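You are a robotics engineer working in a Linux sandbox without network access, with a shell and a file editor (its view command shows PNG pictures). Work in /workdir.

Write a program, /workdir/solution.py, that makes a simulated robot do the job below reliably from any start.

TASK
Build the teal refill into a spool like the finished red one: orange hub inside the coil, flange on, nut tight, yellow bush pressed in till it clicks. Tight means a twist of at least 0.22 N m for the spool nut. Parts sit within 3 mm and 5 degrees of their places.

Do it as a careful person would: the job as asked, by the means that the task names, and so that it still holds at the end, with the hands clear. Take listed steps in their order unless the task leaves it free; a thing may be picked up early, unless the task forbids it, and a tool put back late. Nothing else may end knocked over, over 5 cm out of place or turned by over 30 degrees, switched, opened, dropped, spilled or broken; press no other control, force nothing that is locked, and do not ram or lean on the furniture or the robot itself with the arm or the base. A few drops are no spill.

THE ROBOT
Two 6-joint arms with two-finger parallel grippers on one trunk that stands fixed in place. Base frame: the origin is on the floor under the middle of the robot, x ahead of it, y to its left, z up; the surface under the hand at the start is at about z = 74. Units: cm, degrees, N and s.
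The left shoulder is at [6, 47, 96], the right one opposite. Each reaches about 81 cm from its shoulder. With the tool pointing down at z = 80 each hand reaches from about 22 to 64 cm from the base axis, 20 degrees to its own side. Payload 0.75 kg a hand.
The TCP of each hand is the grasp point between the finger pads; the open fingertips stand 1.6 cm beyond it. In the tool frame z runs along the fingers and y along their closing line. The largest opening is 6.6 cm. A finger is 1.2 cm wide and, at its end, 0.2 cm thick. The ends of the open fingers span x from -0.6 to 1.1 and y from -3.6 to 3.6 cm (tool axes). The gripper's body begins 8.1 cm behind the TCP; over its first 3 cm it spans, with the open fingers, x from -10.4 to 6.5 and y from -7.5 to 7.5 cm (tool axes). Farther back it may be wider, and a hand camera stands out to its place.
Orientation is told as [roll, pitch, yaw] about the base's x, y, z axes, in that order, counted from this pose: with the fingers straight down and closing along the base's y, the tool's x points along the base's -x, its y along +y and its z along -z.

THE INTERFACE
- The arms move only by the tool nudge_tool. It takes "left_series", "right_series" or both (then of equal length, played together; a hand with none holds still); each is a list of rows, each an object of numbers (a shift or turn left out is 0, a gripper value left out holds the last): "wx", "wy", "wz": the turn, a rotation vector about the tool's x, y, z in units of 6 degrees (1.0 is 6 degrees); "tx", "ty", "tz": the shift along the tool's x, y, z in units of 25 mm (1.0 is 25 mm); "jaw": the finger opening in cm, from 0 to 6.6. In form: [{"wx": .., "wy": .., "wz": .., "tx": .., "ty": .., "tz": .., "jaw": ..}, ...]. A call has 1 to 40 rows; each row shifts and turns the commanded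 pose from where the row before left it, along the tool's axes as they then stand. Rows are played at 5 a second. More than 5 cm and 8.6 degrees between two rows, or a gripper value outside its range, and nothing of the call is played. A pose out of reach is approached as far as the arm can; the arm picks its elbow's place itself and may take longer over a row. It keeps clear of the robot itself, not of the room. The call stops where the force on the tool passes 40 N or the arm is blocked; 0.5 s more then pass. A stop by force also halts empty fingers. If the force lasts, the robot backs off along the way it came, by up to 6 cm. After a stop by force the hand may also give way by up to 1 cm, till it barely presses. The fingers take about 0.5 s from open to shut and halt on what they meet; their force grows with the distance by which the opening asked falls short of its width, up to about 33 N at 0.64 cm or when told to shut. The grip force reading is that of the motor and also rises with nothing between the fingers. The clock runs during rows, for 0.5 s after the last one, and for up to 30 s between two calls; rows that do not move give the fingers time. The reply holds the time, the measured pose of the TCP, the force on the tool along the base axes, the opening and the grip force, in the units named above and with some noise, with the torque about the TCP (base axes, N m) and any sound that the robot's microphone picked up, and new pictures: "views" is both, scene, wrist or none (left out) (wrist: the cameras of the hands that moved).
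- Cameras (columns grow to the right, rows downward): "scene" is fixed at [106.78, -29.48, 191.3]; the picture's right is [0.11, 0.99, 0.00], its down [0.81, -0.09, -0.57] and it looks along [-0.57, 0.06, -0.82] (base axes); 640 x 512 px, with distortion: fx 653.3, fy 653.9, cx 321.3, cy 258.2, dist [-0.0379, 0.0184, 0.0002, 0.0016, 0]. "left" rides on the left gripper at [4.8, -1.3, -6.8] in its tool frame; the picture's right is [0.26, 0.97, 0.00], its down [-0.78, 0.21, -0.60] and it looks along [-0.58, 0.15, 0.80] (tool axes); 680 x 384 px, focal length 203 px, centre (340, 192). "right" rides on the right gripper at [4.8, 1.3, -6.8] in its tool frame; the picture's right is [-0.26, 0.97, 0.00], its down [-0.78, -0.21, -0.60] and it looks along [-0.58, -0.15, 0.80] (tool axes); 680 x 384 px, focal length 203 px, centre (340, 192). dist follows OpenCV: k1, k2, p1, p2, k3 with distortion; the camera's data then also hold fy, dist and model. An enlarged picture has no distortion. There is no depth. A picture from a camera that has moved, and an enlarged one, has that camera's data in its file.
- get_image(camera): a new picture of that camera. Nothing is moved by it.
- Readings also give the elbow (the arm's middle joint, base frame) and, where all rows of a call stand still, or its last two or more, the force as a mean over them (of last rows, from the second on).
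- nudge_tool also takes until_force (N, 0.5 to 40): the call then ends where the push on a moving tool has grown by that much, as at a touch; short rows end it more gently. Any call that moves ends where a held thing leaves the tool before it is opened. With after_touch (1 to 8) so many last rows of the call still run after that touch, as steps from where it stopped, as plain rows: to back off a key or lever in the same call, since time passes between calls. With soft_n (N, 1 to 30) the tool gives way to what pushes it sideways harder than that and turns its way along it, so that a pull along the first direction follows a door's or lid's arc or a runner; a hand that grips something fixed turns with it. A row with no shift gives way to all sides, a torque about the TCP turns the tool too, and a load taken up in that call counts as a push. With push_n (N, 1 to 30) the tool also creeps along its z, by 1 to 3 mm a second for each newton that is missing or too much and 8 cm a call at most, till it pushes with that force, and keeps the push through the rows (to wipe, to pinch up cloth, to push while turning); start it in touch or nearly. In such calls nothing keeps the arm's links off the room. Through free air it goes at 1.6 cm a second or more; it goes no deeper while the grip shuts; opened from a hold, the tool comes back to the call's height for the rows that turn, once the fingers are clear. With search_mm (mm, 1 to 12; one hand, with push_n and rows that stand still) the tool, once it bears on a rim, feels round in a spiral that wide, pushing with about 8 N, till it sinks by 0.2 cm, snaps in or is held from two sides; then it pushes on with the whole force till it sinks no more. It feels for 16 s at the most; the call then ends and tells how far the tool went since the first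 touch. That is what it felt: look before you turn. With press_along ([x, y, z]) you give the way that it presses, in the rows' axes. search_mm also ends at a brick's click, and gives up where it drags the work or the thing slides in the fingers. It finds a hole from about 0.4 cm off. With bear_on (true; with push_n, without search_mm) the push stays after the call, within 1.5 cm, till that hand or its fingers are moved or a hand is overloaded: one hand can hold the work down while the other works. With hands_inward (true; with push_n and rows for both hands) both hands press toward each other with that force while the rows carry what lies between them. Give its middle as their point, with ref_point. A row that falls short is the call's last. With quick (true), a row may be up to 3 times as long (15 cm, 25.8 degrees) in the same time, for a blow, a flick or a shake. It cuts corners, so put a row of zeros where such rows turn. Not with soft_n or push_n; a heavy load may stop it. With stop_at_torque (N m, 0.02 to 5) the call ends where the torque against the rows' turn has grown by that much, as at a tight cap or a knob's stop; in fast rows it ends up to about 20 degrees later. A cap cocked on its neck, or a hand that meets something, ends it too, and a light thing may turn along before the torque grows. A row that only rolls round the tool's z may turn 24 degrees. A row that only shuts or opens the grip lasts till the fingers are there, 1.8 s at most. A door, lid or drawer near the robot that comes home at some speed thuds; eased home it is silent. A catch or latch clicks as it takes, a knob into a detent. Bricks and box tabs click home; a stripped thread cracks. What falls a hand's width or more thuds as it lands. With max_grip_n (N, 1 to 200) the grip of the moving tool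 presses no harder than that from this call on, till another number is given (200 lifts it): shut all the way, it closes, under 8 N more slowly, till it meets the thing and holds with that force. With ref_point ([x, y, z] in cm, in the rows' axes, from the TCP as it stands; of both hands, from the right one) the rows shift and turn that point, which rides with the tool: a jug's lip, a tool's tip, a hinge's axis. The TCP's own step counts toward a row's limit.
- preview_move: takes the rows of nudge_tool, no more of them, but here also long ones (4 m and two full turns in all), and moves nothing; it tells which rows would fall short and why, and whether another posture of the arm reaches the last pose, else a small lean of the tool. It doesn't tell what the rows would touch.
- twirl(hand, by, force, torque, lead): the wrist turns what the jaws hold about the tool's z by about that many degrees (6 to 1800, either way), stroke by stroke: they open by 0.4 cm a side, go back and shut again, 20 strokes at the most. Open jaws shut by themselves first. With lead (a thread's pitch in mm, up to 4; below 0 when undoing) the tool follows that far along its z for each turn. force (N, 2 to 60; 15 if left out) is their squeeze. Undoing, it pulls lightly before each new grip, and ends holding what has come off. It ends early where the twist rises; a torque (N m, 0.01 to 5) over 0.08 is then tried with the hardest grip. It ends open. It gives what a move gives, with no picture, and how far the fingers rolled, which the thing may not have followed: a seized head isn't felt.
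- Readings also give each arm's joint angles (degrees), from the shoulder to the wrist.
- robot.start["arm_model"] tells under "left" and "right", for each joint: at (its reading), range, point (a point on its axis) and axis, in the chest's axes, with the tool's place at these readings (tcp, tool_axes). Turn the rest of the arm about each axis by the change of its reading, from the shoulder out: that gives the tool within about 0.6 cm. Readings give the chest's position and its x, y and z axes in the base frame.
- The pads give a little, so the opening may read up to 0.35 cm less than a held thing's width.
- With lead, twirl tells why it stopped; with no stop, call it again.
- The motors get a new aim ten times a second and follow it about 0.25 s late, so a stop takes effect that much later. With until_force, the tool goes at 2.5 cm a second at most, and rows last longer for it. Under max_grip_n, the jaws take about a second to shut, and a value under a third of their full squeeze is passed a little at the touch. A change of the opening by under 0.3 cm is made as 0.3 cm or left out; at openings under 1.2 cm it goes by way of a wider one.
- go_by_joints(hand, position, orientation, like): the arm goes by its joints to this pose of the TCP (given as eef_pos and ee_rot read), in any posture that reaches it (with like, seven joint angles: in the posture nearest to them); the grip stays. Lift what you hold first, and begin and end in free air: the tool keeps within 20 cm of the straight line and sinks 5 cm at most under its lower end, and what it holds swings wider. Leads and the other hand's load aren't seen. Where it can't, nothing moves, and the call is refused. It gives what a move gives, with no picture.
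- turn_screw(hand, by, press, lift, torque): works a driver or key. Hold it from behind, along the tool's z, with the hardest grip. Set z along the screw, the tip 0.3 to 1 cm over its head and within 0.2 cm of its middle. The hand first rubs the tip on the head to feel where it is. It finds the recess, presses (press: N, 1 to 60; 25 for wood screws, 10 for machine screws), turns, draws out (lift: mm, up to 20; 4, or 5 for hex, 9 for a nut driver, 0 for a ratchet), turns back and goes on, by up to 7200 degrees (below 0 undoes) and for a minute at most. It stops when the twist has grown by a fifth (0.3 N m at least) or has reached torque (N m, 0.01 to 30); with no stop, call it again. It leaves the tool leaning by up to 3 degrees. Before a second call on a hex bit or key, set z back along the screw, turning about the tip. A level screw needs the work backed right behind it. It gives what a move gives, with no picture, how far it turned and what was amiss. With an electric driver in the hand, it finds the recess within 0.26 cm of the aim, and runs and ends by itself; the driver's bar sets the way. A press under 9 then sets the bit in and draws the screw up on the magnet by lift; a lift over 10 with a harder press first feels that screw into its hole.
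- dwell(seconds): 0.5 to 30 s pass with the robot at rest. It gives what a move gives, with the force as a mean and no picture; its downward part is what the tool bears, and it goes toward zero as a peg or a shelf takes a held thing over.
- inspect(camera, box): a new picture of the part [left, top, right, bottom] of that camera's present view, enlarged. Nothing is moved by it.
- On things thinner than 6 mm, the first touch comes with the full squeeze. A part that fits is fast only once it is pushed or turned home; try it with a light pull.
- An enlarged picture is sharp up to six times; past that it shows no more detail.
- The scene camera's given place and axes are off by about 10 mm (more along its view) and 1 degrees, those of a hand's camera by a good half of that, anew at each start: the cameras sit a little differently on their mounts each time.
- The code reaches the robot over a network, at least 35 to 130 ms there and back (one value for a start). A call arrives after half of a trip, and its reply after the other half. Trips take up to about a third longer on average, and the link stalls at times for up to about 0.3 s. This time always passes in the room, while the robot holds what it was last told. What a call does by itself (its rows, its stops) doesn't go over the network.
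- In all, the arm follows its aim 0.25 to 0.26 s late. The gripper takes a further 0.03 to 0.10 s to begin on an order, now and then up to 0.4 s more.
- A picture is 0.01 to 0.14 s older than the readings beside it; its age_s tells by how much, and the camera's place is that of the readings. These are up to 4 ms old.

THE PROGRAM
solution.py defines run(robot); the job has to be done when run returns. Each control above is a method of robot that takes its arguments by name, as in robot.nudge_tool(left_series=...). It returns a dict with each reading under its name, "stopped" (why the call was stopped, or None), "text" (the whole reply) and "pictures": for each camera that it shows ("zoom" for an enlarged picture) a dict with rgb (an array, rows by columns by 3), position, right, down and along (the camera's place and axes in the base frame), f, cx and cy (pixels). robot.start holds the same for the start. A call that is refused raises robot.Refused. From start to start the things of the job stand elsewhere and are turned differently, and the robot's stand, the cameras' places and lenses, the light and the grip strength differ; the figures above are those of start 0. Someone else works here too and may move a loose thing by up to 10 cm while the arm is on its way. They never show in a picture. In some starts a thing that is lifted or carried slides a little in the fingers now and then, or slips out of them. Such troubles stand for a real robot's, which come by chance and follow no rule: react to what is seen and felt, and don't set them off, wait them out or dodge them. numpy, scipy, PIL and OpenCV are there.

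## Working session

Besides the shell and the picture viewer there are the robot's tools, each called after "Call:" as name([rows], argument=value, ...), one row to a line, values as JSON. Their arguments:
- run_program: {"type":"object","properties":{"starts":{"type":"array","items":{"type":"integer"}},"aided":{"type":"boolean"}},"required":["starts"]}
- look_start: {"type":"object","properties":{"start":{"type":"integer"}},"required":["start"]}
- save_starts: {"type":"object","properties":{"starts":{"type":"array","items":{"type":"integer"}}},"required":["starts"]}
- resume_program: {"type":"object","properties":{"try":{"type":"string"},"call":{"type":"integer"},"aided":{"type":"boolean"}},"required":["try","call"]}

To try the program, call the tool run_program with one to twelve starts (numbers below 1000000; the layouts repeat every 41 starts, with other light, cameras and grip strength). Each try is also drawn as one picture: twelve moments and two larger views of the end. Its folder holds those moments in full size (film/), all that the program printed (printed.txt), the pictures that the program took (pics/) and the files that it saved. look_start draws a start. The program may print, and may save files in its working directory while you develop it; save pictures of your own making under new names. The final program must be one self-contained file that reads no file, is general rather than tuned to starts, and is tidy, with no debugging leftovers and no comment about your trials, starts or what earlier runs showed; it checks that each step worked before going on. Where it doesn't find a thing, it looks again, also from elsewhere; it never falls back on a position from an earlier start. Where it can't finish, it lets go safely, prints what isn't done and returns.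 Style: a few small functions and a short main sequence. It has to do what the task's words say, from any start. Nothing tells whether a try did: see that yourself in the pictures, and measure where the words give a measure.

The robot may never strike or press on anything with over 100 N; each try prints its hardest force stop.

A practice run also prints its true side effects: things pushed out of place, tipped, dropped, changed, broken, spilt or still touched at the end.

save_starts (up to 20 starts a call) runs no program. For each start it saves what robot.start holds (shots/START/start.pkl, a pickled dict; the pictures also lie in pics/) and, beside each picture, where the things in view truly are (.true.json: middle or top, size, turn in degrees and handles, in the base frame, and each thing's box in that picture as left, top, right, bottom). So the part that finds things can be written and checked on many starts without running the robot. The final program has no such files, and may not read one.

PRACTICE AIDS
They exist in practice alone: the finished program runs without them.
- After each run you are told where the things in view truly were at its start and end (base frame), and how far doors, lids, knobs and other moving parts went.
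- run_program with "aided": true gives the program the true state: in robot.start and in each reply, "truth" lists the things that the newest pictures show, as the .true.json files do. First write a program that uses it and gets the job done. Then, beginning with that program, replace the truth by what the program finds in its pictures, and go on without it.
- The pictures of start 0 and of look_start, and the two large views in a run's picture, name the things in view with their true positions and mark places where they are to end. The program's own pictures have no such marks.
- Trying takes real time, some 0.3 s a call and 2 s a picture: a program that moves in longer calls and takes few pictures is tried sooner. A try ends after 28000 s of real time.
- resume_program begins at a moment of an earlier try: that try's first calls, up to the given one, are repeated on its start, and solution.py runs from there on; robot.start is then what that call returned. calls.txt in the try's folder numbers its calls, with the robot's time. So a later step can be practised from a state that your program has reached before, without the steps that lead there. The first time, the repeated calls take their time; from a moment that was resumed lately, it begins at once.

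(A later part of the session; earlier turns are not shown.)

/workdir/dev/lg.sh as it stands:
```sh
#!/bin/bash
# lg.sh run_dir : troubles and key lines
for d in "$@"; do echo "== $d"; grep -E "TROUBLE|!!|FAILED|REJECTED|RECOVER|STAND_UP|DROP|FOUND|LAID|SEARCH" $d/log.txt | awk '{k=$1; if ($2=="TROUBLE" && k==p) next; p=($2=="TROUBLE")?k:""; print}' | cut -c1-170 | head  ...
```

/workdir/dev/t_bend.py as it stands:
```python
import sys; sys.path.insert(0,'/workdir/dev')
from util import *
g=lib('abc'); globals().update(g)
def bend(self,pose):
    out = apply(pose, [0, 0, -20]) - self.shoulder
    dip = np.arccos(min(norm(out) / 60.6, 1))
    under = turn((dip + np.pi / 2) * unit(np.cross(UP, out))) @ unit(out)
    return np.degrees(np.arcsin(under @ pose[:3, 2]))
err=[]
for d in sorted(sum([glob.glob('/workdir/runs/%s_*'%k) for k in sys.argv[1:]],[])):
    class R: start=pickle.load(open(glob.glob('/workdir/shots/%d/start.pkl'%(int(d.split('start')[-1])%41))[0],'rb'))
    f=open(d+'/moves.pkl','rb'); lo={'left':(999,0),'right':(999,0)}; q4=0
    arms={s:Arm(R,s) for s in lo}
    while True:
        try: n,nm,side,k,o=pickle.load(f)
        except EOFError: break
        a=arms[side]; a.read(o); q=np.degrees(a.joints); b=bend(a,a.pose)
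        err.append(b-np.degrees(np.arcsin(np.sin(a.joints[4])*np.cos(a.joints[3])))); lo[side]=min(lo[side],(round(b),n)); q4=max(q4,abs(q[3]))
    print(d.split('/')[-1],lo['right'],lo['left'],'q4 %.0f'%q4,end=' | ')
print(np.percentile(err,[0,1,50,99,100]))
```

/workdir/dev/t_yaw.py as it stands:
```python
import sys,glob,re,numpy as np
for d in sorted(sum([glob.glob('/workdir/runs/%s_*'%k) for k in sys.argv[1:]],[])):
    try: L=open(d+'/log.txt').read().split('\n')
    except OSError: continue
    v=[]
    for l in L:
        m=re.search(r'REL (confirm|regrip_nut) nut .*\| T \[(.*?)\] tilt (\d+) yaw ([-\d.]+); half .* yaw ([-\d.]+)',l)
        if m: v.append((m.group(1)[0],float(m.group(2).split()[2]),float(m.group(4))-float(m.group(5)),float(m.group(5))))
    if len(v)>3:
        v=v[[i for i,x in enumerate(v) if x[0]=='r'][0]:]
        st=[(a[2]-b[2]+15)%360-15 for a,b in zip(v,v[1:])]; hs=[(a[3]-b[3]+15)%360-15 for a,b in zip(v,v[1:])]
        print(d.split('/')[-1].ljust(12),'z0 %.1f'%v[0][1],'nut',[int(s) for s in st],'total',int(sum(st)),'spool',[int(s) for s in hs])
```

Call:
run_program(starts=[89,87,92,93,94,95,99,82,83,84,86,90], aided=true)

```text
start 89: the program ran to its end; ended at 642 s after 518 calls; force stops 0; side effects: none; picture: runs/037_start89/film.png
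truly, at the start (base frame, cm): empty spool half middle [49.9, -8.5, 77.8], turned -85.0 degrees; teal refill coil middle [50.6, 11.1, 75.8], turned 31.0 degrees; orange hub middle [58.8, 27.4, 76.7], turned -88.0 degrees; top flange middle [45.6, -27.6, 74.9], turned -56.0 degrees; spool nut middle [51.5, 27.2, 75.1], turned -88.0 degrees; yellow bush middle [46.1, 27.1, 75.5], turned -88.0 degrees; purple parts tray middle [53.3, 27.3, 74.7], turned -88.0 degrees
truly, at the end (base frame, cm): empty spool half middle [48.2, -11.5, 77.8], turned 66.0 degrees; teal refill coil middle [48.3, -11.5, 76.2], turned 153.0 degrees; orange hub middle [48.3, -11.5, 77.3], turned 2.0 degrees; top flange middle [48.3, -11.5, 78.9], turned 115.0 degrees; spool nut middle [48.2, -11.5, 80.5], turned 9.0 degrees; yellow bush middle [48.2, -11.5, 81.6], turned -140.0 degrees; purple parts tray middle [53.3, 27.3, 74.7], turned -88.0 degrees

start 87: the program ran to its end; ended at 504 s after 397 calls; force stops 0; side effects: none; picture: runs/037_start87/film.png
truly, at the start (base frame, cm): empty spool half middle [49.2, -30.6, 77.8], turned -29.0 degrees; teal refill coil middle [51.3, -11.3, 75.8], turned -82.0 degrees; orange hub middle [48.1, 8.0, 76.7], turned -78.0 degrees; top flange middle [48.7, -50.8, 74.9], turned 22.0 degrees; spool nut middle [41.0, 6.4, 75.1], turned -78.0 degrees; yellow bush middle [35.7, 5.3, 75.5], turned -78.0 degrees; purple parts tray middle [42.7, 6.8, 74.7], turned -78.0 degrees
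truly, at the end (base frame, cm): empty spool half middle [52.9, -28.2, 77.8], turned 73.0 degrees; teal refill coil middle [52.9, -28.3, 76.2], turned 5.0 degrees; orange hub middle [52.9, -28.2, 77.3], turned -10.0 degrees; top flange middle [53.0, -28.3, 78.9], turned -168.0 degrees; spool nut middle [52.9, -28.2, 80.5], turned 4.0 degrees; yellow bush middle [52.9, -28.2, 81.6], turned -116.0 degrees; purple parts tray middle [42.8, 6.9, 74.7], turned -78.0 degrees

start 92: the program ran to its end; ended at 569 s after 465 calls; force stops 0; side effects: none; picture: runs/037_start92/film.png
truly, at the start (base frame, cm): empty spool half middle [58.8, -29.5, 77.8], turned -179.0 degrees; teal refill coil middle [55.8, -2.5, 75.8], turned 95.0 degrees; orange hub middle [58.1, 11.9, 76.7], turned -94.0 degrees; top flange middle [54.2, -48.1, 74.9], turned -32.0 degrees; spool nut middle [50.8, 12.4, 75.1], turned -94.0 degrees; yellow bush middle [45.4, 12.8, 75.5], turned -94.0 degrees
truly, at the end (base frame, cm): empty spool half middle [58.3, -28.8, 77.8], turned -34.0 degrees; teal refill coil middle [58.2, -28.8, 76.2], turned -144.0 degrees; top flange middle [58.3, -28.8, 78.9], turned 138.0 degrees; spool nut middle [58.3, -28.8, 80.5], turned -13.0 degrees; yellow bush middle [58.3, -28.8, 81.6], turned -139.0 degrees; purple parts tray middle [52.8, 12.2, 74.7], turned -94.0 degrees

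start 93: the program ran to its end; ended at 568 s after 454 calls; force stops 0; side effects: none; picture: runs/037_start93/film.png
truly, at the start (base frame, cm): empty spool half middle [43.3, -27.5, 77.8], turned -174.0 degrees; teal refill coil middle [40.0, -9.5, 75.8], turned 151.0 degrees; orange hub middle [47.6, 7.0, 76.7], turned -90.0 degrees; top flange middle [36.8, -52.3, 74.9], turned 37.0 degrees; spool nut middle [40.3, 7.0, 75.1], turned -90.0 degrees; yellow bush middle [34.9, 7.0, 75.5], turned -90.0 degrees; purple parts tray middle [42.1, 7.0, 74.7], turned -90.0 degrees; finished red spool middle [68.5, -37.0, 78.3], turned -76.0 degrees
truly, at the end (base frame, cm): empty spool half middle [45.6, -27.3, 77.8], turned -41.0 degrees; teal refill coil middle [45.6, -27.3, 76.2], turned -91.0 degrees; orange hub middle [45.6, -27.3, 77.3], turned -3.0 degrees; top flange middle [45.6, -27.3, 78.9], turned -138.0 degrees; spool nut middle [45.6, -27.3, 80.5], turned -2.0 degrees; yellow bush middle [45.6, -27.3, 81.6], turned -128.0 degrees; purple parts tray middle [42.2, 7.0, 74.7], turned -90.0 degrees; finished red spool middle [68.5, -37.0, 78.3], turned -76.0 degrees

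start 94: the program ran to its end; ended at 457 s after 356 calls; force stops 0; side effects: none; picture: runs/037_start94/film.png
truly, at the start (base frame, cm): empty spool half middle [46.4, -32.2, 77.8], turned -72.0 degrees; teal refill coil middle [43.6, -9.9, 75.8], turned -50.0 degrees; orange hub middle [48.8, 7.2, 76.7], turned -88.0 degrees; top flange middle [49.1, -52.2, 74.9], turned 75.0 degrees; spool nut middle [41.5, 7.0, 75.1], turned -88.0 degrees; yellow bush middle [36.1, 6.8, 75.5], turned -88.0 degrees; purple parts tray middle [43.3, 7.0, 74.7], turned -88.0 degrees
truly, at the end (base frame, cm): empty spool half middle [48.5, -31.0, 77.8], turned 104.0 degrees; teal refill coil middle [48.5, -31.1, 76.2], turned 103.0 degrees; orange hub middle [48.5, -31.0, 77.3], turned 21.0 degrees; top flange middle [48.6, -31.0, 78.9], turned -82.0 degrees; spool nut middle [48.5, -31.0, 80.5], turned 31.0 degrees; yellow bush middle [48.5, -31.0, 81.6], turned -131.0 degrees; purple parts tray middle [43.4, 7.0, 74.7], turned -89.0 degrees

start 95: the program ran to its end; ended at 507 s after 407 calls; force stops 0; side effects: none; picture: runs/037_start95/film.png
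truly, at the start (base frame, cm): empty spool half middle [46.7, -32.3, 77.8], turned 162.0 degrees; teal refill coil middle [40.1, -11.4, 75.8], turned 84.0 degrees; orange hub middle [47.8, 7.3, 76.7], turned -82.0 degrees; top flange middle [37.9, -54.4, 74.9], turned -124.0 degrees; spool nut middle [40.6, 6.4, 75.1], turned -82.0 degrees; yellow bush middle [35.2, 5.6, 75.5], turned -82.0 degrees; purple parts tray middle [42.3, 6.6, 74.7], turned -82.0 degrees; finished red spool middle [70.0, -36.5, 78.3], turned -68.0 degrees
truly, at the end (base frame, cm): empty spool half middle [48.7, -32.5, 77.8], turned -50.0 degrees; teal refill coil middle [48.8, -32.5, 76.2], turned -164.0 degrees; orange hub middle [48.7, -32.5, 77.3], turned -23.0 degrees; top flange middle [48.8, -32.5, 78.9], turned 85.0 degrees; spool nut middle [48.7, -32.5, 80.5], turned 26.0 degrees; yellow bush middle [48.7, -32.5, 81.6], turned -126.0 degrees; purple parts tray middle [42.4, 6.6, 74.7], turned -82.0 degrees

start 99: the program ran to its end; ended at 802 s after 584 calls; force stops 0; side effects: none; picture: runs/037_start99/film.png
truly, at the start (base frame, cm): empty spool half middle [50.4, -17.5, 77.8], turned 21.0 degrees; teal refill coil middle [57.7, 1.1, 75.8], turned -173.0 degrees; orange hub middle [57.3, 17.0, 76.7], turned -93.0 degrees; top flange middle [46.0, -40.3, 74.9], turned 67.0 degrees; spool nut middle [50.0, 17.3, 75.1], turned -93.0 degrees; yellow bush middle [44.6, 17.6, 75.5], turned -93.0 degrees; purple parts tray middle [51.8, 17.3, 74.7], turned -93.0 degrees
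truly, at the end (base frame, cm): empty spool half middle [53.2, -16.1, 77.8], turned 171.0 degrees; teal refill coil middle [53.2, -16.2, 76.2], turned -58.0 degrees; orange hub middle [53.3, -16.1, 77.3], turned 15.0 degrees; top flange middle [53.2, -16.2, 78.9], turned -119.0 degrees; spool nut middle [53.2, -16.1, 80.5], turned 20.0 degrees; yellow bush middle [53.2, -16.1, 81.6], turned -153.0 degrees; purple parts tray middle [51.9, 17.3, 74.7], turned -93.0 degrees

start 82: the program ran to its end; ended at 527 s after 381 calls; force stops 0; side effects: none; picture: runs/037_start82/film.png
truly, at the start (base frame, cm): empty spool half middle [49.3, -26.8, 77.8], turned 91.0 degrees; teal refill coil middle [43.3, -7.7, 75.8], turned -95.0 degrees; orange hub middle [47.6, 7.0, 76.7], turned -90.0 degrees; top flange middle [43.9, -50.5, 74.9], turned -81.0 degrees; spool nut middle [40.3, 7.0, 75.1], turned -90.0 degrees; yellow bush middle [34.9, 7.0, 75.5], turned -90.0 degrees; purple parts tray middle [42.1, 7.0, 74.7], turned -90.0 degrees
truly, at the end (base frame, cm): empty spool half middle [52.2, -26.4, 77.8], turned -95.0 degrees; teal refill coil middle [52.2, -26.3, 76.2], turned 57.0 degrees; orange hub middle [52.1, -26.3, 77.3], turned 26.0 degrees; top flange middle [52.1, -26.3, 78.9], turned 124.0 degrees; spool nut middle [52.2, -26.4, 80.5], turned 31.0 degrees; yellow bush middle [52.2, -26.4, 81.6], turned -134.0 degrees; purple parts tray middle [42.2, 7.1, 74.7], turned -90.0 degrees

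start 83: the program ran to its end; ended at 583 s after 436 calls; force stops 0; side effects: none; picture: runs/037_start83/film.png
truly, at the start (base frame, cm): empty spool half middle [47.5, -23.9, 77.8], turned -85.0 degrees; teal refill coil middle [53.9, -6.6, 75.8], turned -75.0 degrees; orange hub middle [53.2, 12.5, 76.7], turned -81.0 degrees; top flange middle [48.5, -49.1, 74.9], turned 71.0 degrees; spool nut middle [46.0, 11.4, 75.1], turned -81.0 degrees; yellow bush middle [40.6, 10.6, 75.5], turned -81.0 degrees; purple parts tray middle [47.7, 11.7, 74.7], turned -81.0 degrees
truly, at the end (base frame, cm): empty spool half middle [51.0, -22.2, 77.8], turned 112.0 degrees; teal refill coil middle [51.1, -22.3, 76.2], turned 112.0 degrees; orange hub middle [51.1, -22.2, 77.3], turned 72.0 degrees; top flange middle [51.0, -22.3, 78.9], turned -59.0 degrees; spool nut middle [51.0, -22.2, 80.5], turned 46.0 degrees; yellow bush middle [51.0, -22.2, 81.6], turned -130.0 degrees; purple parts tray middle [47.7, 11.7, 74.7], turned -81.0 degrees

start 84: the program ran to its end; ended at 695 s after 523 calls; force stops 0; side effects: none; picture: runs/037_start84/film.png
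truly, at the start (base frame, cm): empty spool half middle [53.5, -32.4, 77.8], turned 97.0 degrees; teal refill coil middle [54.0, -7.7, 75.8], turned 86.0 degrees; orange hub middle [58.4, 7.7, 76.7], turned -84.0 degrees; top flange middle [60.2, -50.0, 74.9], turned -81.0 degrees; spool nut middle [51.2, 7.0, 75.1], turned -84.0 degrees; yellow bush middle [45.8, 6.4, 75.5], turned -84.0 degrees; purple parts tray middle [52.9, 7.2, 74.7], turned -84.0 degrees
truly, at the end (base frame, cm): empty spool half middle [55.9, -32.5, 77.8], turned -93.0 degrees; teal refill coil middle [55.9, -32.5, 76.2], turned -127.0 degrees; orange hub middle [55.9, -32.6, 77.3], turned 29.0 degrees; top flange middle [55.9, -32.6, 78.9], turned 110.0 degrees; spool nut middle [55.9, -32.5, 80.5], turned 17.0 degrees; yellow bush middle [55.9, -32.5, 81.6], turned 152.0 degrees; purple parts tray middle [53.1, 7.1, 74.7], turned -84.0 degrees

start 86: the program ran to its end; ended at 649 s after 507 calls; force stops 0; side effects: none; picture: runs/037_start86/film.png
truly, at the start (base frame, cm): empty spool half middle [50.0, -29.0, 77.8], turned -113.0 degrees; teal refill coil middle [47.2, -3.7, 75.8], turned 16.0 degrees; orange hub middle [57.9, 12.8, 76.7], turned -86.0 degrees; top flange middle [57.2, -48.8, 74.9], turned 97.0 degrees; spool nut middle [50.6, 12.4, 75.1], turned -86.0 degrees; yellow bush middle [45.2, 12.0, 75.5], turned -86.0 degrees; purple parts tray middle [52.4, 12.5, 74.7], turned -86.0 degrees; finished red spool middle [79.3, -32.5, 78.3], turned -79.0 degrees
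truly, at the end (base frame, cm): empty spool half middle [52.7, -28.6, 77.8], turned 25.0 degrees; teal refill coil middle [52.7, -28.6, 76.2], turned 128.0 degrees; orange hub middle [52.6, -28.6, 77.3], turned -5.0 degrees; top flange middle [52.6, -28.6, 78.9], turned -108.0 degrees; spool nut middle [52.7, -28.6, 80.5], turned -11.0 degrees; yellow bush middle [52.7, -28.6, 81.6], turned -142.0 degrees; purple parts tray middle [52.4, 12.5, 74.7], turned -86.0 degrees

start 90: the program ran to its end; ended at 451 s after 368 calls; force stops 0; side effects: none; picture: runs/037_start90/film.png
truly, at the start (base frame, cm): empty spool half middle [43.4, -27.1, 77.8], turned -173.0 degrees; teal refill coil middle [38.3, -7.7, 75.8], turned -101.0 degrees; orange hub middle [48.2, 7.2, 76.7], turned -89.0 degrees; top flange middle [46.1, -52.2, 74.9], turned -1.0 degrees; spool nut middle [40.9, 7.1, 75.1], turned -89.0 degrees; yellow bush middle [35.5, 7.0, 75.5], turned -89.0 degrees; purple parts tray middle [42.7, 7.1, 74.7], turned -89.0 degrees; finished red spool middle [66.3, -38.8, 78.3], turned -81.0 degrees
truly, at the end (base frame, cm): empty spool half middle [46.8, -25.9, 77.8], turned -36.0 degrees; teal refill coil middle [46.9, -26.0, 76.2], turned 13.0 degrees; orange hub middle [46.9, -25.9, 77.3], turned -6.0 degrees; top flange middle [47.0, -25.9, 78.9], turned 177.0 degrees; spool nut middle [46.8, -25.9, 80.5], turned -3.0 degrees; yellow bush middle [46.8, -25.9, 81.6], turned -127.0 degrees; purple parts tray middle [42.7, 7.0, 74.7], turned -89.0 degrees; finished red spool middle [66.3, -38.8, 78.3], turned -81.0 degrees
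```

```bash
cd /workdir && N=9 dev/lg.sh runs/037_* 2>&1 | cut -c1-260; python3 dev/t_bend.py 037; python3 dev/t_yaw.py runs/037_* 2>&1 | tail -14; cat runs/037_*/printed.txt | head
```

```text
== runs/037_start82
[100] TROUBLE in pick the hub is not where it was
[100] RECOVER hub False
[104] SEARCH hub
[190]   !! nudge_tool {'push_n': 5, 'search_mm': 4} stopped in row 6 (right hand): it sank and bears again, or is held from two sides; the commanded pose is now t ['the r
[370]   !! nudge_tool {'push_n': 20}  ['heard: snap']
  twists: | 0.07 | 0.08 | 0.12 | 0.35 | 0.01 0.19 0.25 0.26 0.25 0.45 0.52 0.53 
== runs/037_start83
[97] TROUBLE in pick the hub is not where it was
[97] RECOVER hub False
[101] SEARCH hub
[188]   !! nudge_tool {'push_n': 5, 'search_mm': 4} stopped in row 6 (right hand): it sank and bears again, or is held from two sides; the commanded pose is now t ['the r
[271]       REJECTED right half
[404]   !! nudge_tool {'push_n': 5, 'search_mm': 4} stopped in row 6 (right hand): it sank and bears again, or is held from two sides; the commanded pose is now t ['the r
[425]   !! nudge_tool {'push_n': 20}  ['heard: snap']
  twists: | 0.17 | 0.08 | 0.20 | 0.35 | 0.06 0.21 0.35 0.37 0.36 0.59 
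== runs/037_start84
[181]   !! nudge_tool {'push_n': 5, 'search_mm': 4} stopped in row 6 (right hand): it sank and bears again, or is held from two sides; the commanded pose is now t ['the r
[271]       REJECTED right half
[385] TROUBLE in pick the bush is not where it was
[385] RECOVER bush False
[389] SEARCH bush
[393] STAND_UP bush
[512]   !! nudge_tool {'push_n': 20}  ['heard: snap']
  twists: | 0.12 | 0.00 | 0.03 | 0.29 | -0.00 0.21 0.33 0.21 0.39 0.35 0.42 0.50 
== runs/037_start86
[206]   !! nudge_tool {'push_n': 5, 'search_mm': 4} stopped in row 6 (right hand): it sank and bears again, or is held from two sides; the commanded pose is now t ['the r
[222] TROUBLE in pick the nut is not where it was
[222] RECOVER nut False
[226] SEARCH nut
[458]   !! nudge_tool {'push_n': 5, 'search_mm': 4}  ['the right tool went since the first touch: [-0.03, 0.28, 0.01]']
[496]   !! nudge_tool {'push_n': 20}  ['heard: snap']
  twists: | 0.11 | -0.02 | 0.06 | 0.31 | 0.04 0.13 0.26 0.29 0.35 0.51 0.44 0.66 | 0.13 0.43 0.29 0.30 0.36 0.42 0.44 
== runs/037_start87
[177]   !! nudge_tool {'push_n': 5, 'search_mm': 4}  ['the right tool went since the first touch: [0.02, -0.49, -0.08]']
[269] TROUBLE in regrip_nut the nut is not seen on the spindle
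[269] RECOVER nut False
[386]   !! nudge_tool {'push_n': 12}  ['heard: snap']
  twists: | 0.12 | 0.12 | 0.05 | | 0.44 | 0.02 0.11 0.19 0.19 0.32 0.33 0.32 | 0.25 0.30 0.42 0.44 0.38 0.51 
== runs/037_start89
[266] TROUBLE in pick the nut is not where it was
[266] RECOVER nut False
[270] SEARCH nut
[507]   !! nudge_tool {'push_n': 20}  ['heard: snap']
  twists: | 0.08 | 0.09 | 0.02 | 0.39 | 0.03 0.34 0.37 0.38 0.44 0.43 
== runs/037_start90
[177]   !! nudge_tool {'push_n': 5, 'search_mm': 4} stopped in row 6 (right hand): it sank and bears again, or is held from two sides; the commanded pose is now t ['the r
[357]   !! nudge_tool {'push_n': 20}  ['heard: snap']
  twists: | 0.05 | 0.12 | 0.04 | 0.34 | -0.02 0.19 0.29 0.35 0.35 0.38 0.47 0.41 | 0.04 0.43 0.33 0.41 0.42 0.47 
== runs/037_start92
[184]   !! nudge_tool {} stopped in row 6 (right hand): the held thing left the tool; the commanded pose is now the measured one []
[184] TROUBLE in pick the right hand fell short: stopped in row 6 (right hand): the held thing left the tool; the commanded pose is now the measured one
[184] RECOVER flange False
[188] SEARCH flange
[454]   !! nudge_tool {'push_n': 20}  ['heard: snap']
  twists: | 0.08 | 0.02 | 0.09 | 0.33 | 0.10 0.30 0.26 0.41 0.49 0.42 
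== runs/037_start93
[244]   !! nudge_tool {'push_n': 5, 'search_mm': 4}  ['the right tool went since the first touch: [-0.13, -0.7, -0.46]']
[247] TROUBLE in got_down the nut is not seen in the fingers
[247] RECOVER nut False
[262] SEARCH nut
[443]   !! nudge_tool {'push_n': 25}  ['heard: snap']
  twists: | -0.02 | 0.05 | 0.07 | 0.27 | -0.06 0.20 0.09 0.41 0.23 0.32 0.41 | 0.07 0.31 0.32 0.31 0.38 0.36 0.41 0.53 
== runs/037_start94
[345]   !! nudge_tool {'push_n': 25}  ['heard: snap']
  twists: | 0.03 | 0.05 | 0.01 | 0.35 | 0.00 0.19 0.37 0.37 0.42 0.48 
== runs/037_start95
[31] TROUBLE in pick the coil is not where it was
[31] RECOVER coil False
[35] SEARCH coil
[49]   !! nudge_tool {} stopped in row 6 (right hand): the held thing left the tool; the commanded pose is now the measured one []
[49] TROUBLE in pick the right hand fell short: stopped in row 6 (right hand): the held thing left the tool; the commanded pose is now the measured one
[49] RECOVER coil False
[52] SEARCH coil
[197]   !! nudge_tool {'push_n': 5, 'search_mm': 4}  ['the right tool went since the first touch: [0.05, -0.95, -0.07]']
[206] SEARCH coil
  twists: | 0.04 | 0.13 | 0.11 | 0.32 | -0.05 0.27 0.21 0.31 0.34 0.43 0.46 0.52 
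== runs/037_start99
[200]   !! nudge_tool {} stopped in row 6 (right hand): the held thing left the tool; the commanded pose is now the measured one []
[200] TROUBLE in pick the right hand fell short: stopped in row 6 (right hand): the held thing left the tool; the commanded pose is now the measured one
[200] RECOVER flange False
[204] SEARCH flange
[240]   !! nudge_tool {'push_n': 5, 'search_mm': 4}  ['the right tool went since the first touch: [0.05, -0.1, -0.06]']
[249] SEARCH coil
[271]   !! nudge_tool {'push_n': 5, 'search_mm': 4} stopped in row 6 (right hand): it sank and bears again, or is held from two sides; the commanded pose is now t ['the r
[322] TROUBLE in pick the nut is not where it was
[322] RECOVER nut False
  twists: | 0.03 | 0.06 | 0.10 | 0.38 | -0.07 0.14 0.27 0.30 0.43 0.44 0.39 | -0.02 0.02 0.16 0.26 0.32 0.54 0.47 
037_start82 (28, 235) (53, 88) q4 39 | 037_start83 (44, 55) (53, 85) q4 6 | 037_start84 (39, 435) (23, 87) q4 40 | 037_start86 (46, 52) (44, 91) q4 7 | 037_start87 (19, 217) (56, 2) q4 34 | 037_start89 (50, 226) (42, 432) q4 7 | 037_start90 (21, 214) (53, 89) q4 42 | 037_start92 (26, 88) (38, 119) q4 16 | 037_start93 (15, 254) (55, 2) q4 45 | 037_start94 (17, 217) (51, 91) q4 55 | 037_start95 (23, 264) (55, 2) q4 30 | 037_start99 (41, 194) (21, 56) q4 23 | [-0.44  0.05  0.35  1.01  1.04]
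```

```bash
cd /workdir && cat dev/t_yaw.py; python3 dev/t_yaw.py 037 2>&1 | tail -14; sed -n '1,400p' src/d_world.py
```

```text
import sys,glob,re,numpy as np
for d in sorted(sum([glob.glob('/workdir/runs/%s_*'%k) for k in sys.argv[1:]],[])):
    try: L=open(d+'/log.txt').read().split('\n')
    except OSError: continue
    v=[]
    for l in L:
        m=re.search(r'REL (confirm|regrip_nut) nut .*\| T \[(.*?)\] tilt (\d+) yaw ([-\d.]+); half .* yaw ([-\d.]+)',l)
        if m: v.append((m.group(1)[0],float(m.group(2).split()[2]),float(m.group(4))-float(m.group(5)),float(m.group(5))))
    if len(v)>3:
        v=v[[i for i,x in enumerate(v) if x[0]=='r'][0]:]
        st=[(a[2]-b[2]+15)%360-15 for a,b in zip(v,v[1:])]; hs=[(a[3]-b[3]+15)%360-15 for a,b in zip(v,v[1:])]
        print(d.split('/')[-1].ljust(12),'z0 %.1f'%v[0][1],'nut',[int(s) for s in st],'total',int(sum(st)),'spool',[int(s) for s in hs])
037_start82  z0 6.4 nut [309, 316, 308, 165, 3] total 1101 spool [1, 5, -1, 156, 26]
037_start83  z0 6.4 nut [287, 320, 307, 183, 2] total 1099 spool [2, 2, 2, 137, 21]
037_start84  z0 6.4 nut [296, 316, 308, 163, 5] total 1088 spool [2, 7, -2, 157, 26]
037_start86  z0 6.4 nut [292, 317, 304, 170, 4, 1] total 1088 spool [1, 4, 3, 152, 26, 36]
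037_start87  z0 6.4 nut [311, 318, 305, 0, 148, 1, 3] total 1086 spool [2, 7, -1, 0, 175, 23, 31]
037_start89  z0 6.4 nut [325, 303, 325, 131, 3] total 1087 spool [2, 4, -1, 172, 32]
037_start90  z0 6.4 nut [314, 320, 307, 157, 7, 0] total 1105 spool [1, 4, -1, 164, 23, 34]
037_start92  z0 6.4 nut [330, 298, 325, 129, 3] total 1085 spool [3, 7, -1, 174, 31]
037_start93  z0 6.4 nut [311, 316, 307, 164, 2, 2] total 1102 spool [2, 5, -1, 158, 24, 38]
037_start94  z0 6.4 nut [311, 313, 307, 168, 2] total 1101 spool [1, 9, -1, 154, 21]
037_start95  z0 6.4 nut [318, 319, 305, 142, 4] total 1088 spool [1, 3, 1, 180, 26]
037_start99  z0 6.4 nut [293, 320, 303, 168, 2, 1] total 1087 spool [3, 1, 4, 155, 20, 25]

# ---------------------------------------------------------------- where everything is

SIDES = ("left", "right")
HAND_BODY = np.array([[x, y, -8.1] for x in np.linspace(-10.4, 6.5, 9) for y in np.linspace(-7.5, 7.5, 8)]
                     + [[x, y, -6.5] for x in (4, 6.5) for y in (-2, 0, 2)])


def stances(tilts):
    """The ways in which a part may lie with its axis at these tilts."""
    return [Rotation.from_euler("yz", [tilt, yaw], degrees=True).as_matrix() for tilt in tilts
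            for yaw in range(0, 360, 12 if tilt > 45 else 45) if tilt % 180 or not yaw]


STANCES = {name: stances((0, 60, 75, 90, 105, 120, 180) if name in ("hub", "bush") else (0, 14, 28)) for name in SHAPES}


def edge_points(name, pose, eye):
    return apply(pose, SHAPES[name].outline(apply(inv(pose), eye))[0])


def hand_points(gap):
    """Points all over the fingers and the front of the gripper's body, in the tool's frame."""
    return np.vstack([Fingers(gap).corners(sign, length) for sign in (-1, 1) for length in (2, 3.5, 5, 6.5)] + [HAND_BODY])


class World:
    """A Kalman filter over the arms' joint offsets, the cameras' mounts and the parts' poses.

    Each thing rides on a parent: a hand, the spool half or (None) the table.
    """

    def __init__(self, robot):
        self.robot = robot
        self.arms = {side: Arm(robot, side) for side in SIDES}
        names = [*SIDES, *(camera + " camera" for camera in (*SIDES, "scene")), *SHAPES]
        self.block = {name: slice(6 * k, 6 * k + 6) for k, name in enumerate(names)}
        self.covariance = np.zeros((6 * len(names),) * 2)
        self.parent, self.local, self.mounted = {}, {}, []
        self.mount = {side: inv(arm.pose) @ Picture.pose_of(robot.start["pictures"][side]) for side, arm in self.arms.items()}
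        self.put("scene camera", None, Picture.pose_of(robot.start["pictures"]["scene"]), (1, 1, 1.5), (1, 1, 1))

    def set_doubt(self, name, sigma):
        self.covariance[self.block[name]] = self.covariance[:, self.block[name]] = 0
        self.loosen(name, sigma)

    def loosen(self, name, sigma):
        self.covariance[self.block[name], self.block[name]] += np.diag(np.square(sigma))

    def unsettle(self, name, point, shift, tilt):
        """The thing may have shifted on its parent, and tilted about a point (in its own frame)."""
        lever = np.eye(6)
        lever[:3, 3:] = np.cross(np.eye(3), point)
        self.covariance[self.block[name], self.block[name]] += (
            lever @ np.diag(np.r_[[shift] * 3, np.radians([tilt, tilt, 0])] ** 2) @ lever.T)

    def may_have_slid(self, name, shift):
        self.loosen(name, [shift, shift, 0, 0, 0, 0])

    def put(self, name, parent, local, shift, degrees):
        """Sets a thing's pose on its parent anew, with how far it may be off."""
        self.parent[name], self.local[name] = parent, local
        self.set_doubt(name, np.r_[shift, np.radians(degrees)])

    def hand_over(self, name, parent, shift, tilt):
        """From now on the thing rides on another parent."""
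        self.put(name, parent, inv(self.pose(parent)) @ self.pose(name), [shift] * 3, (tilt, tilt, 0))

    def pose(self, name, error=None):
        if name is None:
            return np.eye(4)
        own = np.zeros(6) if error is None else error[self.block[name]]
        if name in SIDES:
            arm = self.arms[name]
            return arm.forward(arm.joints + arm.offsets + own)[0]
        return self.pose(self.parent[name], error) @ self.local[name] @ make_pose(own[:3], turn(own[3:]))

    def parts(self):
        return [name for name in SHAPES if name in self.local]

    def chain(self, name):
        return [] if name is None else [name] + self.chain(self.parent.get(name))

    def sensitivity(self, viewer, name):
        """How the thing's pose, as seen from the viewer, changes with each unknown."""
        here, pose = self.pose(viewer), self.pose(name)
        slopes = np.zeros((6, len(self.covariance)))
        for link in set(self.chain(viewer) + self.chain(name)):
            for k in range(self.block[link].start, self.block[link].stop):
                error = 1e-5 * (np.arange(len(self.covariance)) == k)
                seen = here @ inv(self.pose(viewer, error)) @ self.pose(name, error)
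                slopes[:, k] = np.r_[seen[:3, 3] - pose[:3, 3], swing(pose[:3, 2], seen[:3, 2])] / 1e-5
        return slopes

    def doubt(self, viewer, name):
        """The covariance of the thing's pose as seen from the viewer."""
        for side, arm in self.arms.items():
            self.loosen(side, np.radians([0.04, 0.08, 0.08, 0.15, 0.15, 0.15]) * np.sqrt(arm.travelled))
            arm.travelled = 0.0
        slopes = self.sensitivity(viewer, name)
        return slopes @ self.covariance @ slopes.T

    def update(self, camera, name, fit):
        """Takes in a sighting, unless it is at odds with all that is known."""
        viewer, pose = camera + " camera", self.pose(name)
        sight = fit.pose[:3, 3] - self.pose(viewer)[:3, 3]
        noise = fit.covariance + np.diag(np.r_[[0.015] * 3, np.radians([0.15] * 3)] ** 2)
        noise[:3, :3] += np.outer(sight, sight) * 0.003 ** 2
        miss = np.r_[fit.pose[:3, 3] - pose[:3, 3], swing(pose[:3, 2], fit.pose[:3, 2])]
        spread = self.doubt(viewer, name) + noise
        if miss @ np.linalg.solve(spread, miss) > 60:
            return False
        gain = self.covariance @ self.sensitivity(viewer, name).T @ inv(spread)
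        self.covariance -= gain @ spread @ gain.T
        error = gain @ miss
        for side, arm in self.arms.items():
            arm.offsets = arm.offsets + error[self.block[side]]
        for thing in self.local:
            own = error[self.block[thing]]
            self.local[thing] = self.local[thing] @ make_pose(own[:3], turn(own[3:]))
        if name == "nut":
            lobe = self.pose(name)[:3, :3].T @ fit.pose[:3, 0]
            self.local[name] = self.local[name] @ make_pose(rotation=turn(np.arctan2(lobe[1], lobe[0]) * UP))
        return True

    def picture(self, camera, around=None, margin=0.0):
        """A new picture, enlarged round the given points if there are any; None if they are out of view."""
        if around is None:
            data = self.robot.get_image(camera=camera)["pictures"][camera]
        else:
            box = self.box(camera, around, margin)
            if box is None:
                return None
            data = self.robot.inspect(camera=camera, box=box)["pictures"]["zoom"]
        if camera in SIDES:
            arm = self.arms[camera]
            arm.joints = arm.inverse(Picture.pose_of(data) @ inv(self.mount[camera]), arm.joints)
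        return Picture(data, self.pose(camera + " camera"))

    def box(self, camera, points, margin):
        whole = Picture(self.robot.start["pictures"][camera], self.pose(camera + " camera"))
        pixels = whole.project(points)
        pixels = pixels[whole.shows(pixels, 0)]
        if len(pixels) < 10:
            return None
        pad = margin * whole.f / norm(points.mean(0) - whole.eye) + 3
        share = np.clip(((np.ptp(pixels, axis=0) + 2 * pad) / whole.size).max(), 1 / 7, 1)
        half = share * whole.size / 2
        middle = np.clip((pixels.min(0) + pixels.max(0)) / 2, half, whole.size - half)
        return np.round(np.r_[middle - half, middle + half]).astype(int).tolist()

    def close_up(self, camera, name, pose, margin):
        """An enlarged picture of a part at that pose, with the fingers masked; None if it is out of view."""
        picture = self.picture(camera, edge_points(name, pose, self.pose(camera + " camera")[:3, 3]), margin)
        for arm in self.arms.values() if picture else ():
            if norm(arm.pose[:3, 3] - pose[:3, 3]) < 60 and angle(arm.pose[:3, 3] - picture.eye, picture.pose[:3, 2]) < 40:
                for sign in (-1, 1):
                    picture.cover(apply(arm.pose, Fingers(arm.gap).corners(sign, 6.5)))
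        return picture

    def others(self, name):
        return [(SHAPES[other], self.pose(other)) for other in self.parts() if other != name]

    def look(self, camera, name, reach=None, share=0.0, bore=0.0):
        """Looks for a part where it is expected and takes in what is seen. Tells whether it was there."""
        doubt = self.doubt(camera + " camera", name)
        sight = unit((self.pose(name) - self.pose(camera + " camera"))[:3, 3])
        along = sight @ doubt[:3, :3] @ sight
        depth = 2 * reach if reach else 0.2 + 2.5 * np.sqrt(along)
        reach = reach or 0.25 + 2.5 * np.sqrt(max(np.trace(doubt[:3, :3]) - along, 0))
        picture = self.close_up(camera, name, self.pose(name), reach)
        if picture is None:
            return False
        tilt = 1 + 2 * np.degrees(np.sqrt(np.trace(doubt[3:, 3:])))
        fit = locate(picture, SHAPES[name], self.pose(name), reach, depth, tilt, self.others(name))
        return fit.good and fit.share >= share and fit.bore >= bore and self.update(camera, name, fit)

    def survey(self, camera):
        picture = self.picture(camera)
        for arm in self.arms.values():
            if arm.side != camera:
                picture.cover(apply(arm.pose, np.vstack([hand_points(arm.gap), HAND_BODY - 14 * UP])))
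        return Survey(picture)

    def find(self, name, camera, survey):
        """Tries the places that have the part's colour, till an enlarged picture shows it standing there.
        A part that sits on the spool half is found together with it."""
        loose = "half" if name in self.mounted else name
        level = TABLE_Z + MARKS[name][0] + (self.local[name][2, 3] if loose != name else 0)
        on_tray, before = SHAPES[loose].radius < 3, self.local.get(loose)
        for place in survey.places(name, level):
            pixel = survey.picture.project(np.r_[place, level])
            place = Picture(self.robot.start["pictures"][camera], self.pose(camera + " camera")).on_level(pixel, level)
            self.put(loose, None, make_pose([*place[:2], TABLE_Z + 0.3 * on_tray]),
                     (8, 8, 0.1 + 0.2 * on_tray), (0.2, 0.2, 0))
            if self.look(camera, name, 1.8, 0.62, 0.45 * (loose == name)):
                return True
        if before is None:
            del self.local[loose]
        else:
            self.put(loose, None, before, (1, 1, 0.1), (0.2, 0.2, 0))
        return False

    def find_fallen(self, name, camera, survey):
        """Like find, for a part that may lie any way up, or on top of the others."""
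        shape, level, eye = SHAPES[name], TABLE_Z + MARKS[name][0], survey.picture.eye
        for place in survey.places(name, level, 3):
            point = np.r_[place, level]
            while any(other.hides(apply(inv(pose), [point - UP]), apply(inv(pose), eye))[0] for other, pose in self.others(name)):
                point += unit(eye - point)
            poses = [make_pose(point, rotation) @ make_pose(-0.7 * shape.height * UP) for rotation in STANCES[name]]
            picture = self.close_up(camera, name, poses[0], 2.5)
            fits = [locate(picture, shape, pose, 2.2, 6, 20, self.others(name)) for pose in poses if picture]
            fit = max(fits, key=lambda fit: fit.share * fit.count, default=Fit(None))
            if fit.count > 70 and fit.share > 0.68 and picture.shows(picture.project(edge_points(name, fit.pose, eye))).mean() > 0.8:
                self.put(name, None, fit.pose, (8, 8, 8), (30, 30, 0))
                return self.update(camera, name, fit)
        return False

    def calibrate(self, side):
        """Starts an arm's calibration anew: its camera is found on its mount from how it sees the fingers,
        and tied to the scene camera by parts that both see while nothing moves."""
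        arm, fingers = self.arms[side], Fingers(self.arms[side].gap)
        arm.offsets, arm.travelled = np.zeros(6), 0.0
        self.set_doubt(side, np.radians([0.6, 1.3, 1.3, 1.5, 2.5, 2.5]))
        self.put(side + " camera", side, self.mount[side], (0.5, 0.5, 0.8), (0.6, 0.6, 0.6))
        picture = self.picture(side, apply(arm.pose, fingers.outline(None)[0]), 1.2)
        fit = locate(picture, fingers, arm.pose, 1.6, 2.0, 1.0)
        if fit.share > 0.6:
            self.update(side, side, fit)
        large = [name for name in self.parts() if SHAPES[name].radius > 2.5]
        for name in sorted(large, key=lambda name: norm((self.pose(name) - arm.pose)[:3, 3]))[:3]:
            if self.look("scene", name, share=0.62):
                self.look(side, name, share=0.62)
```

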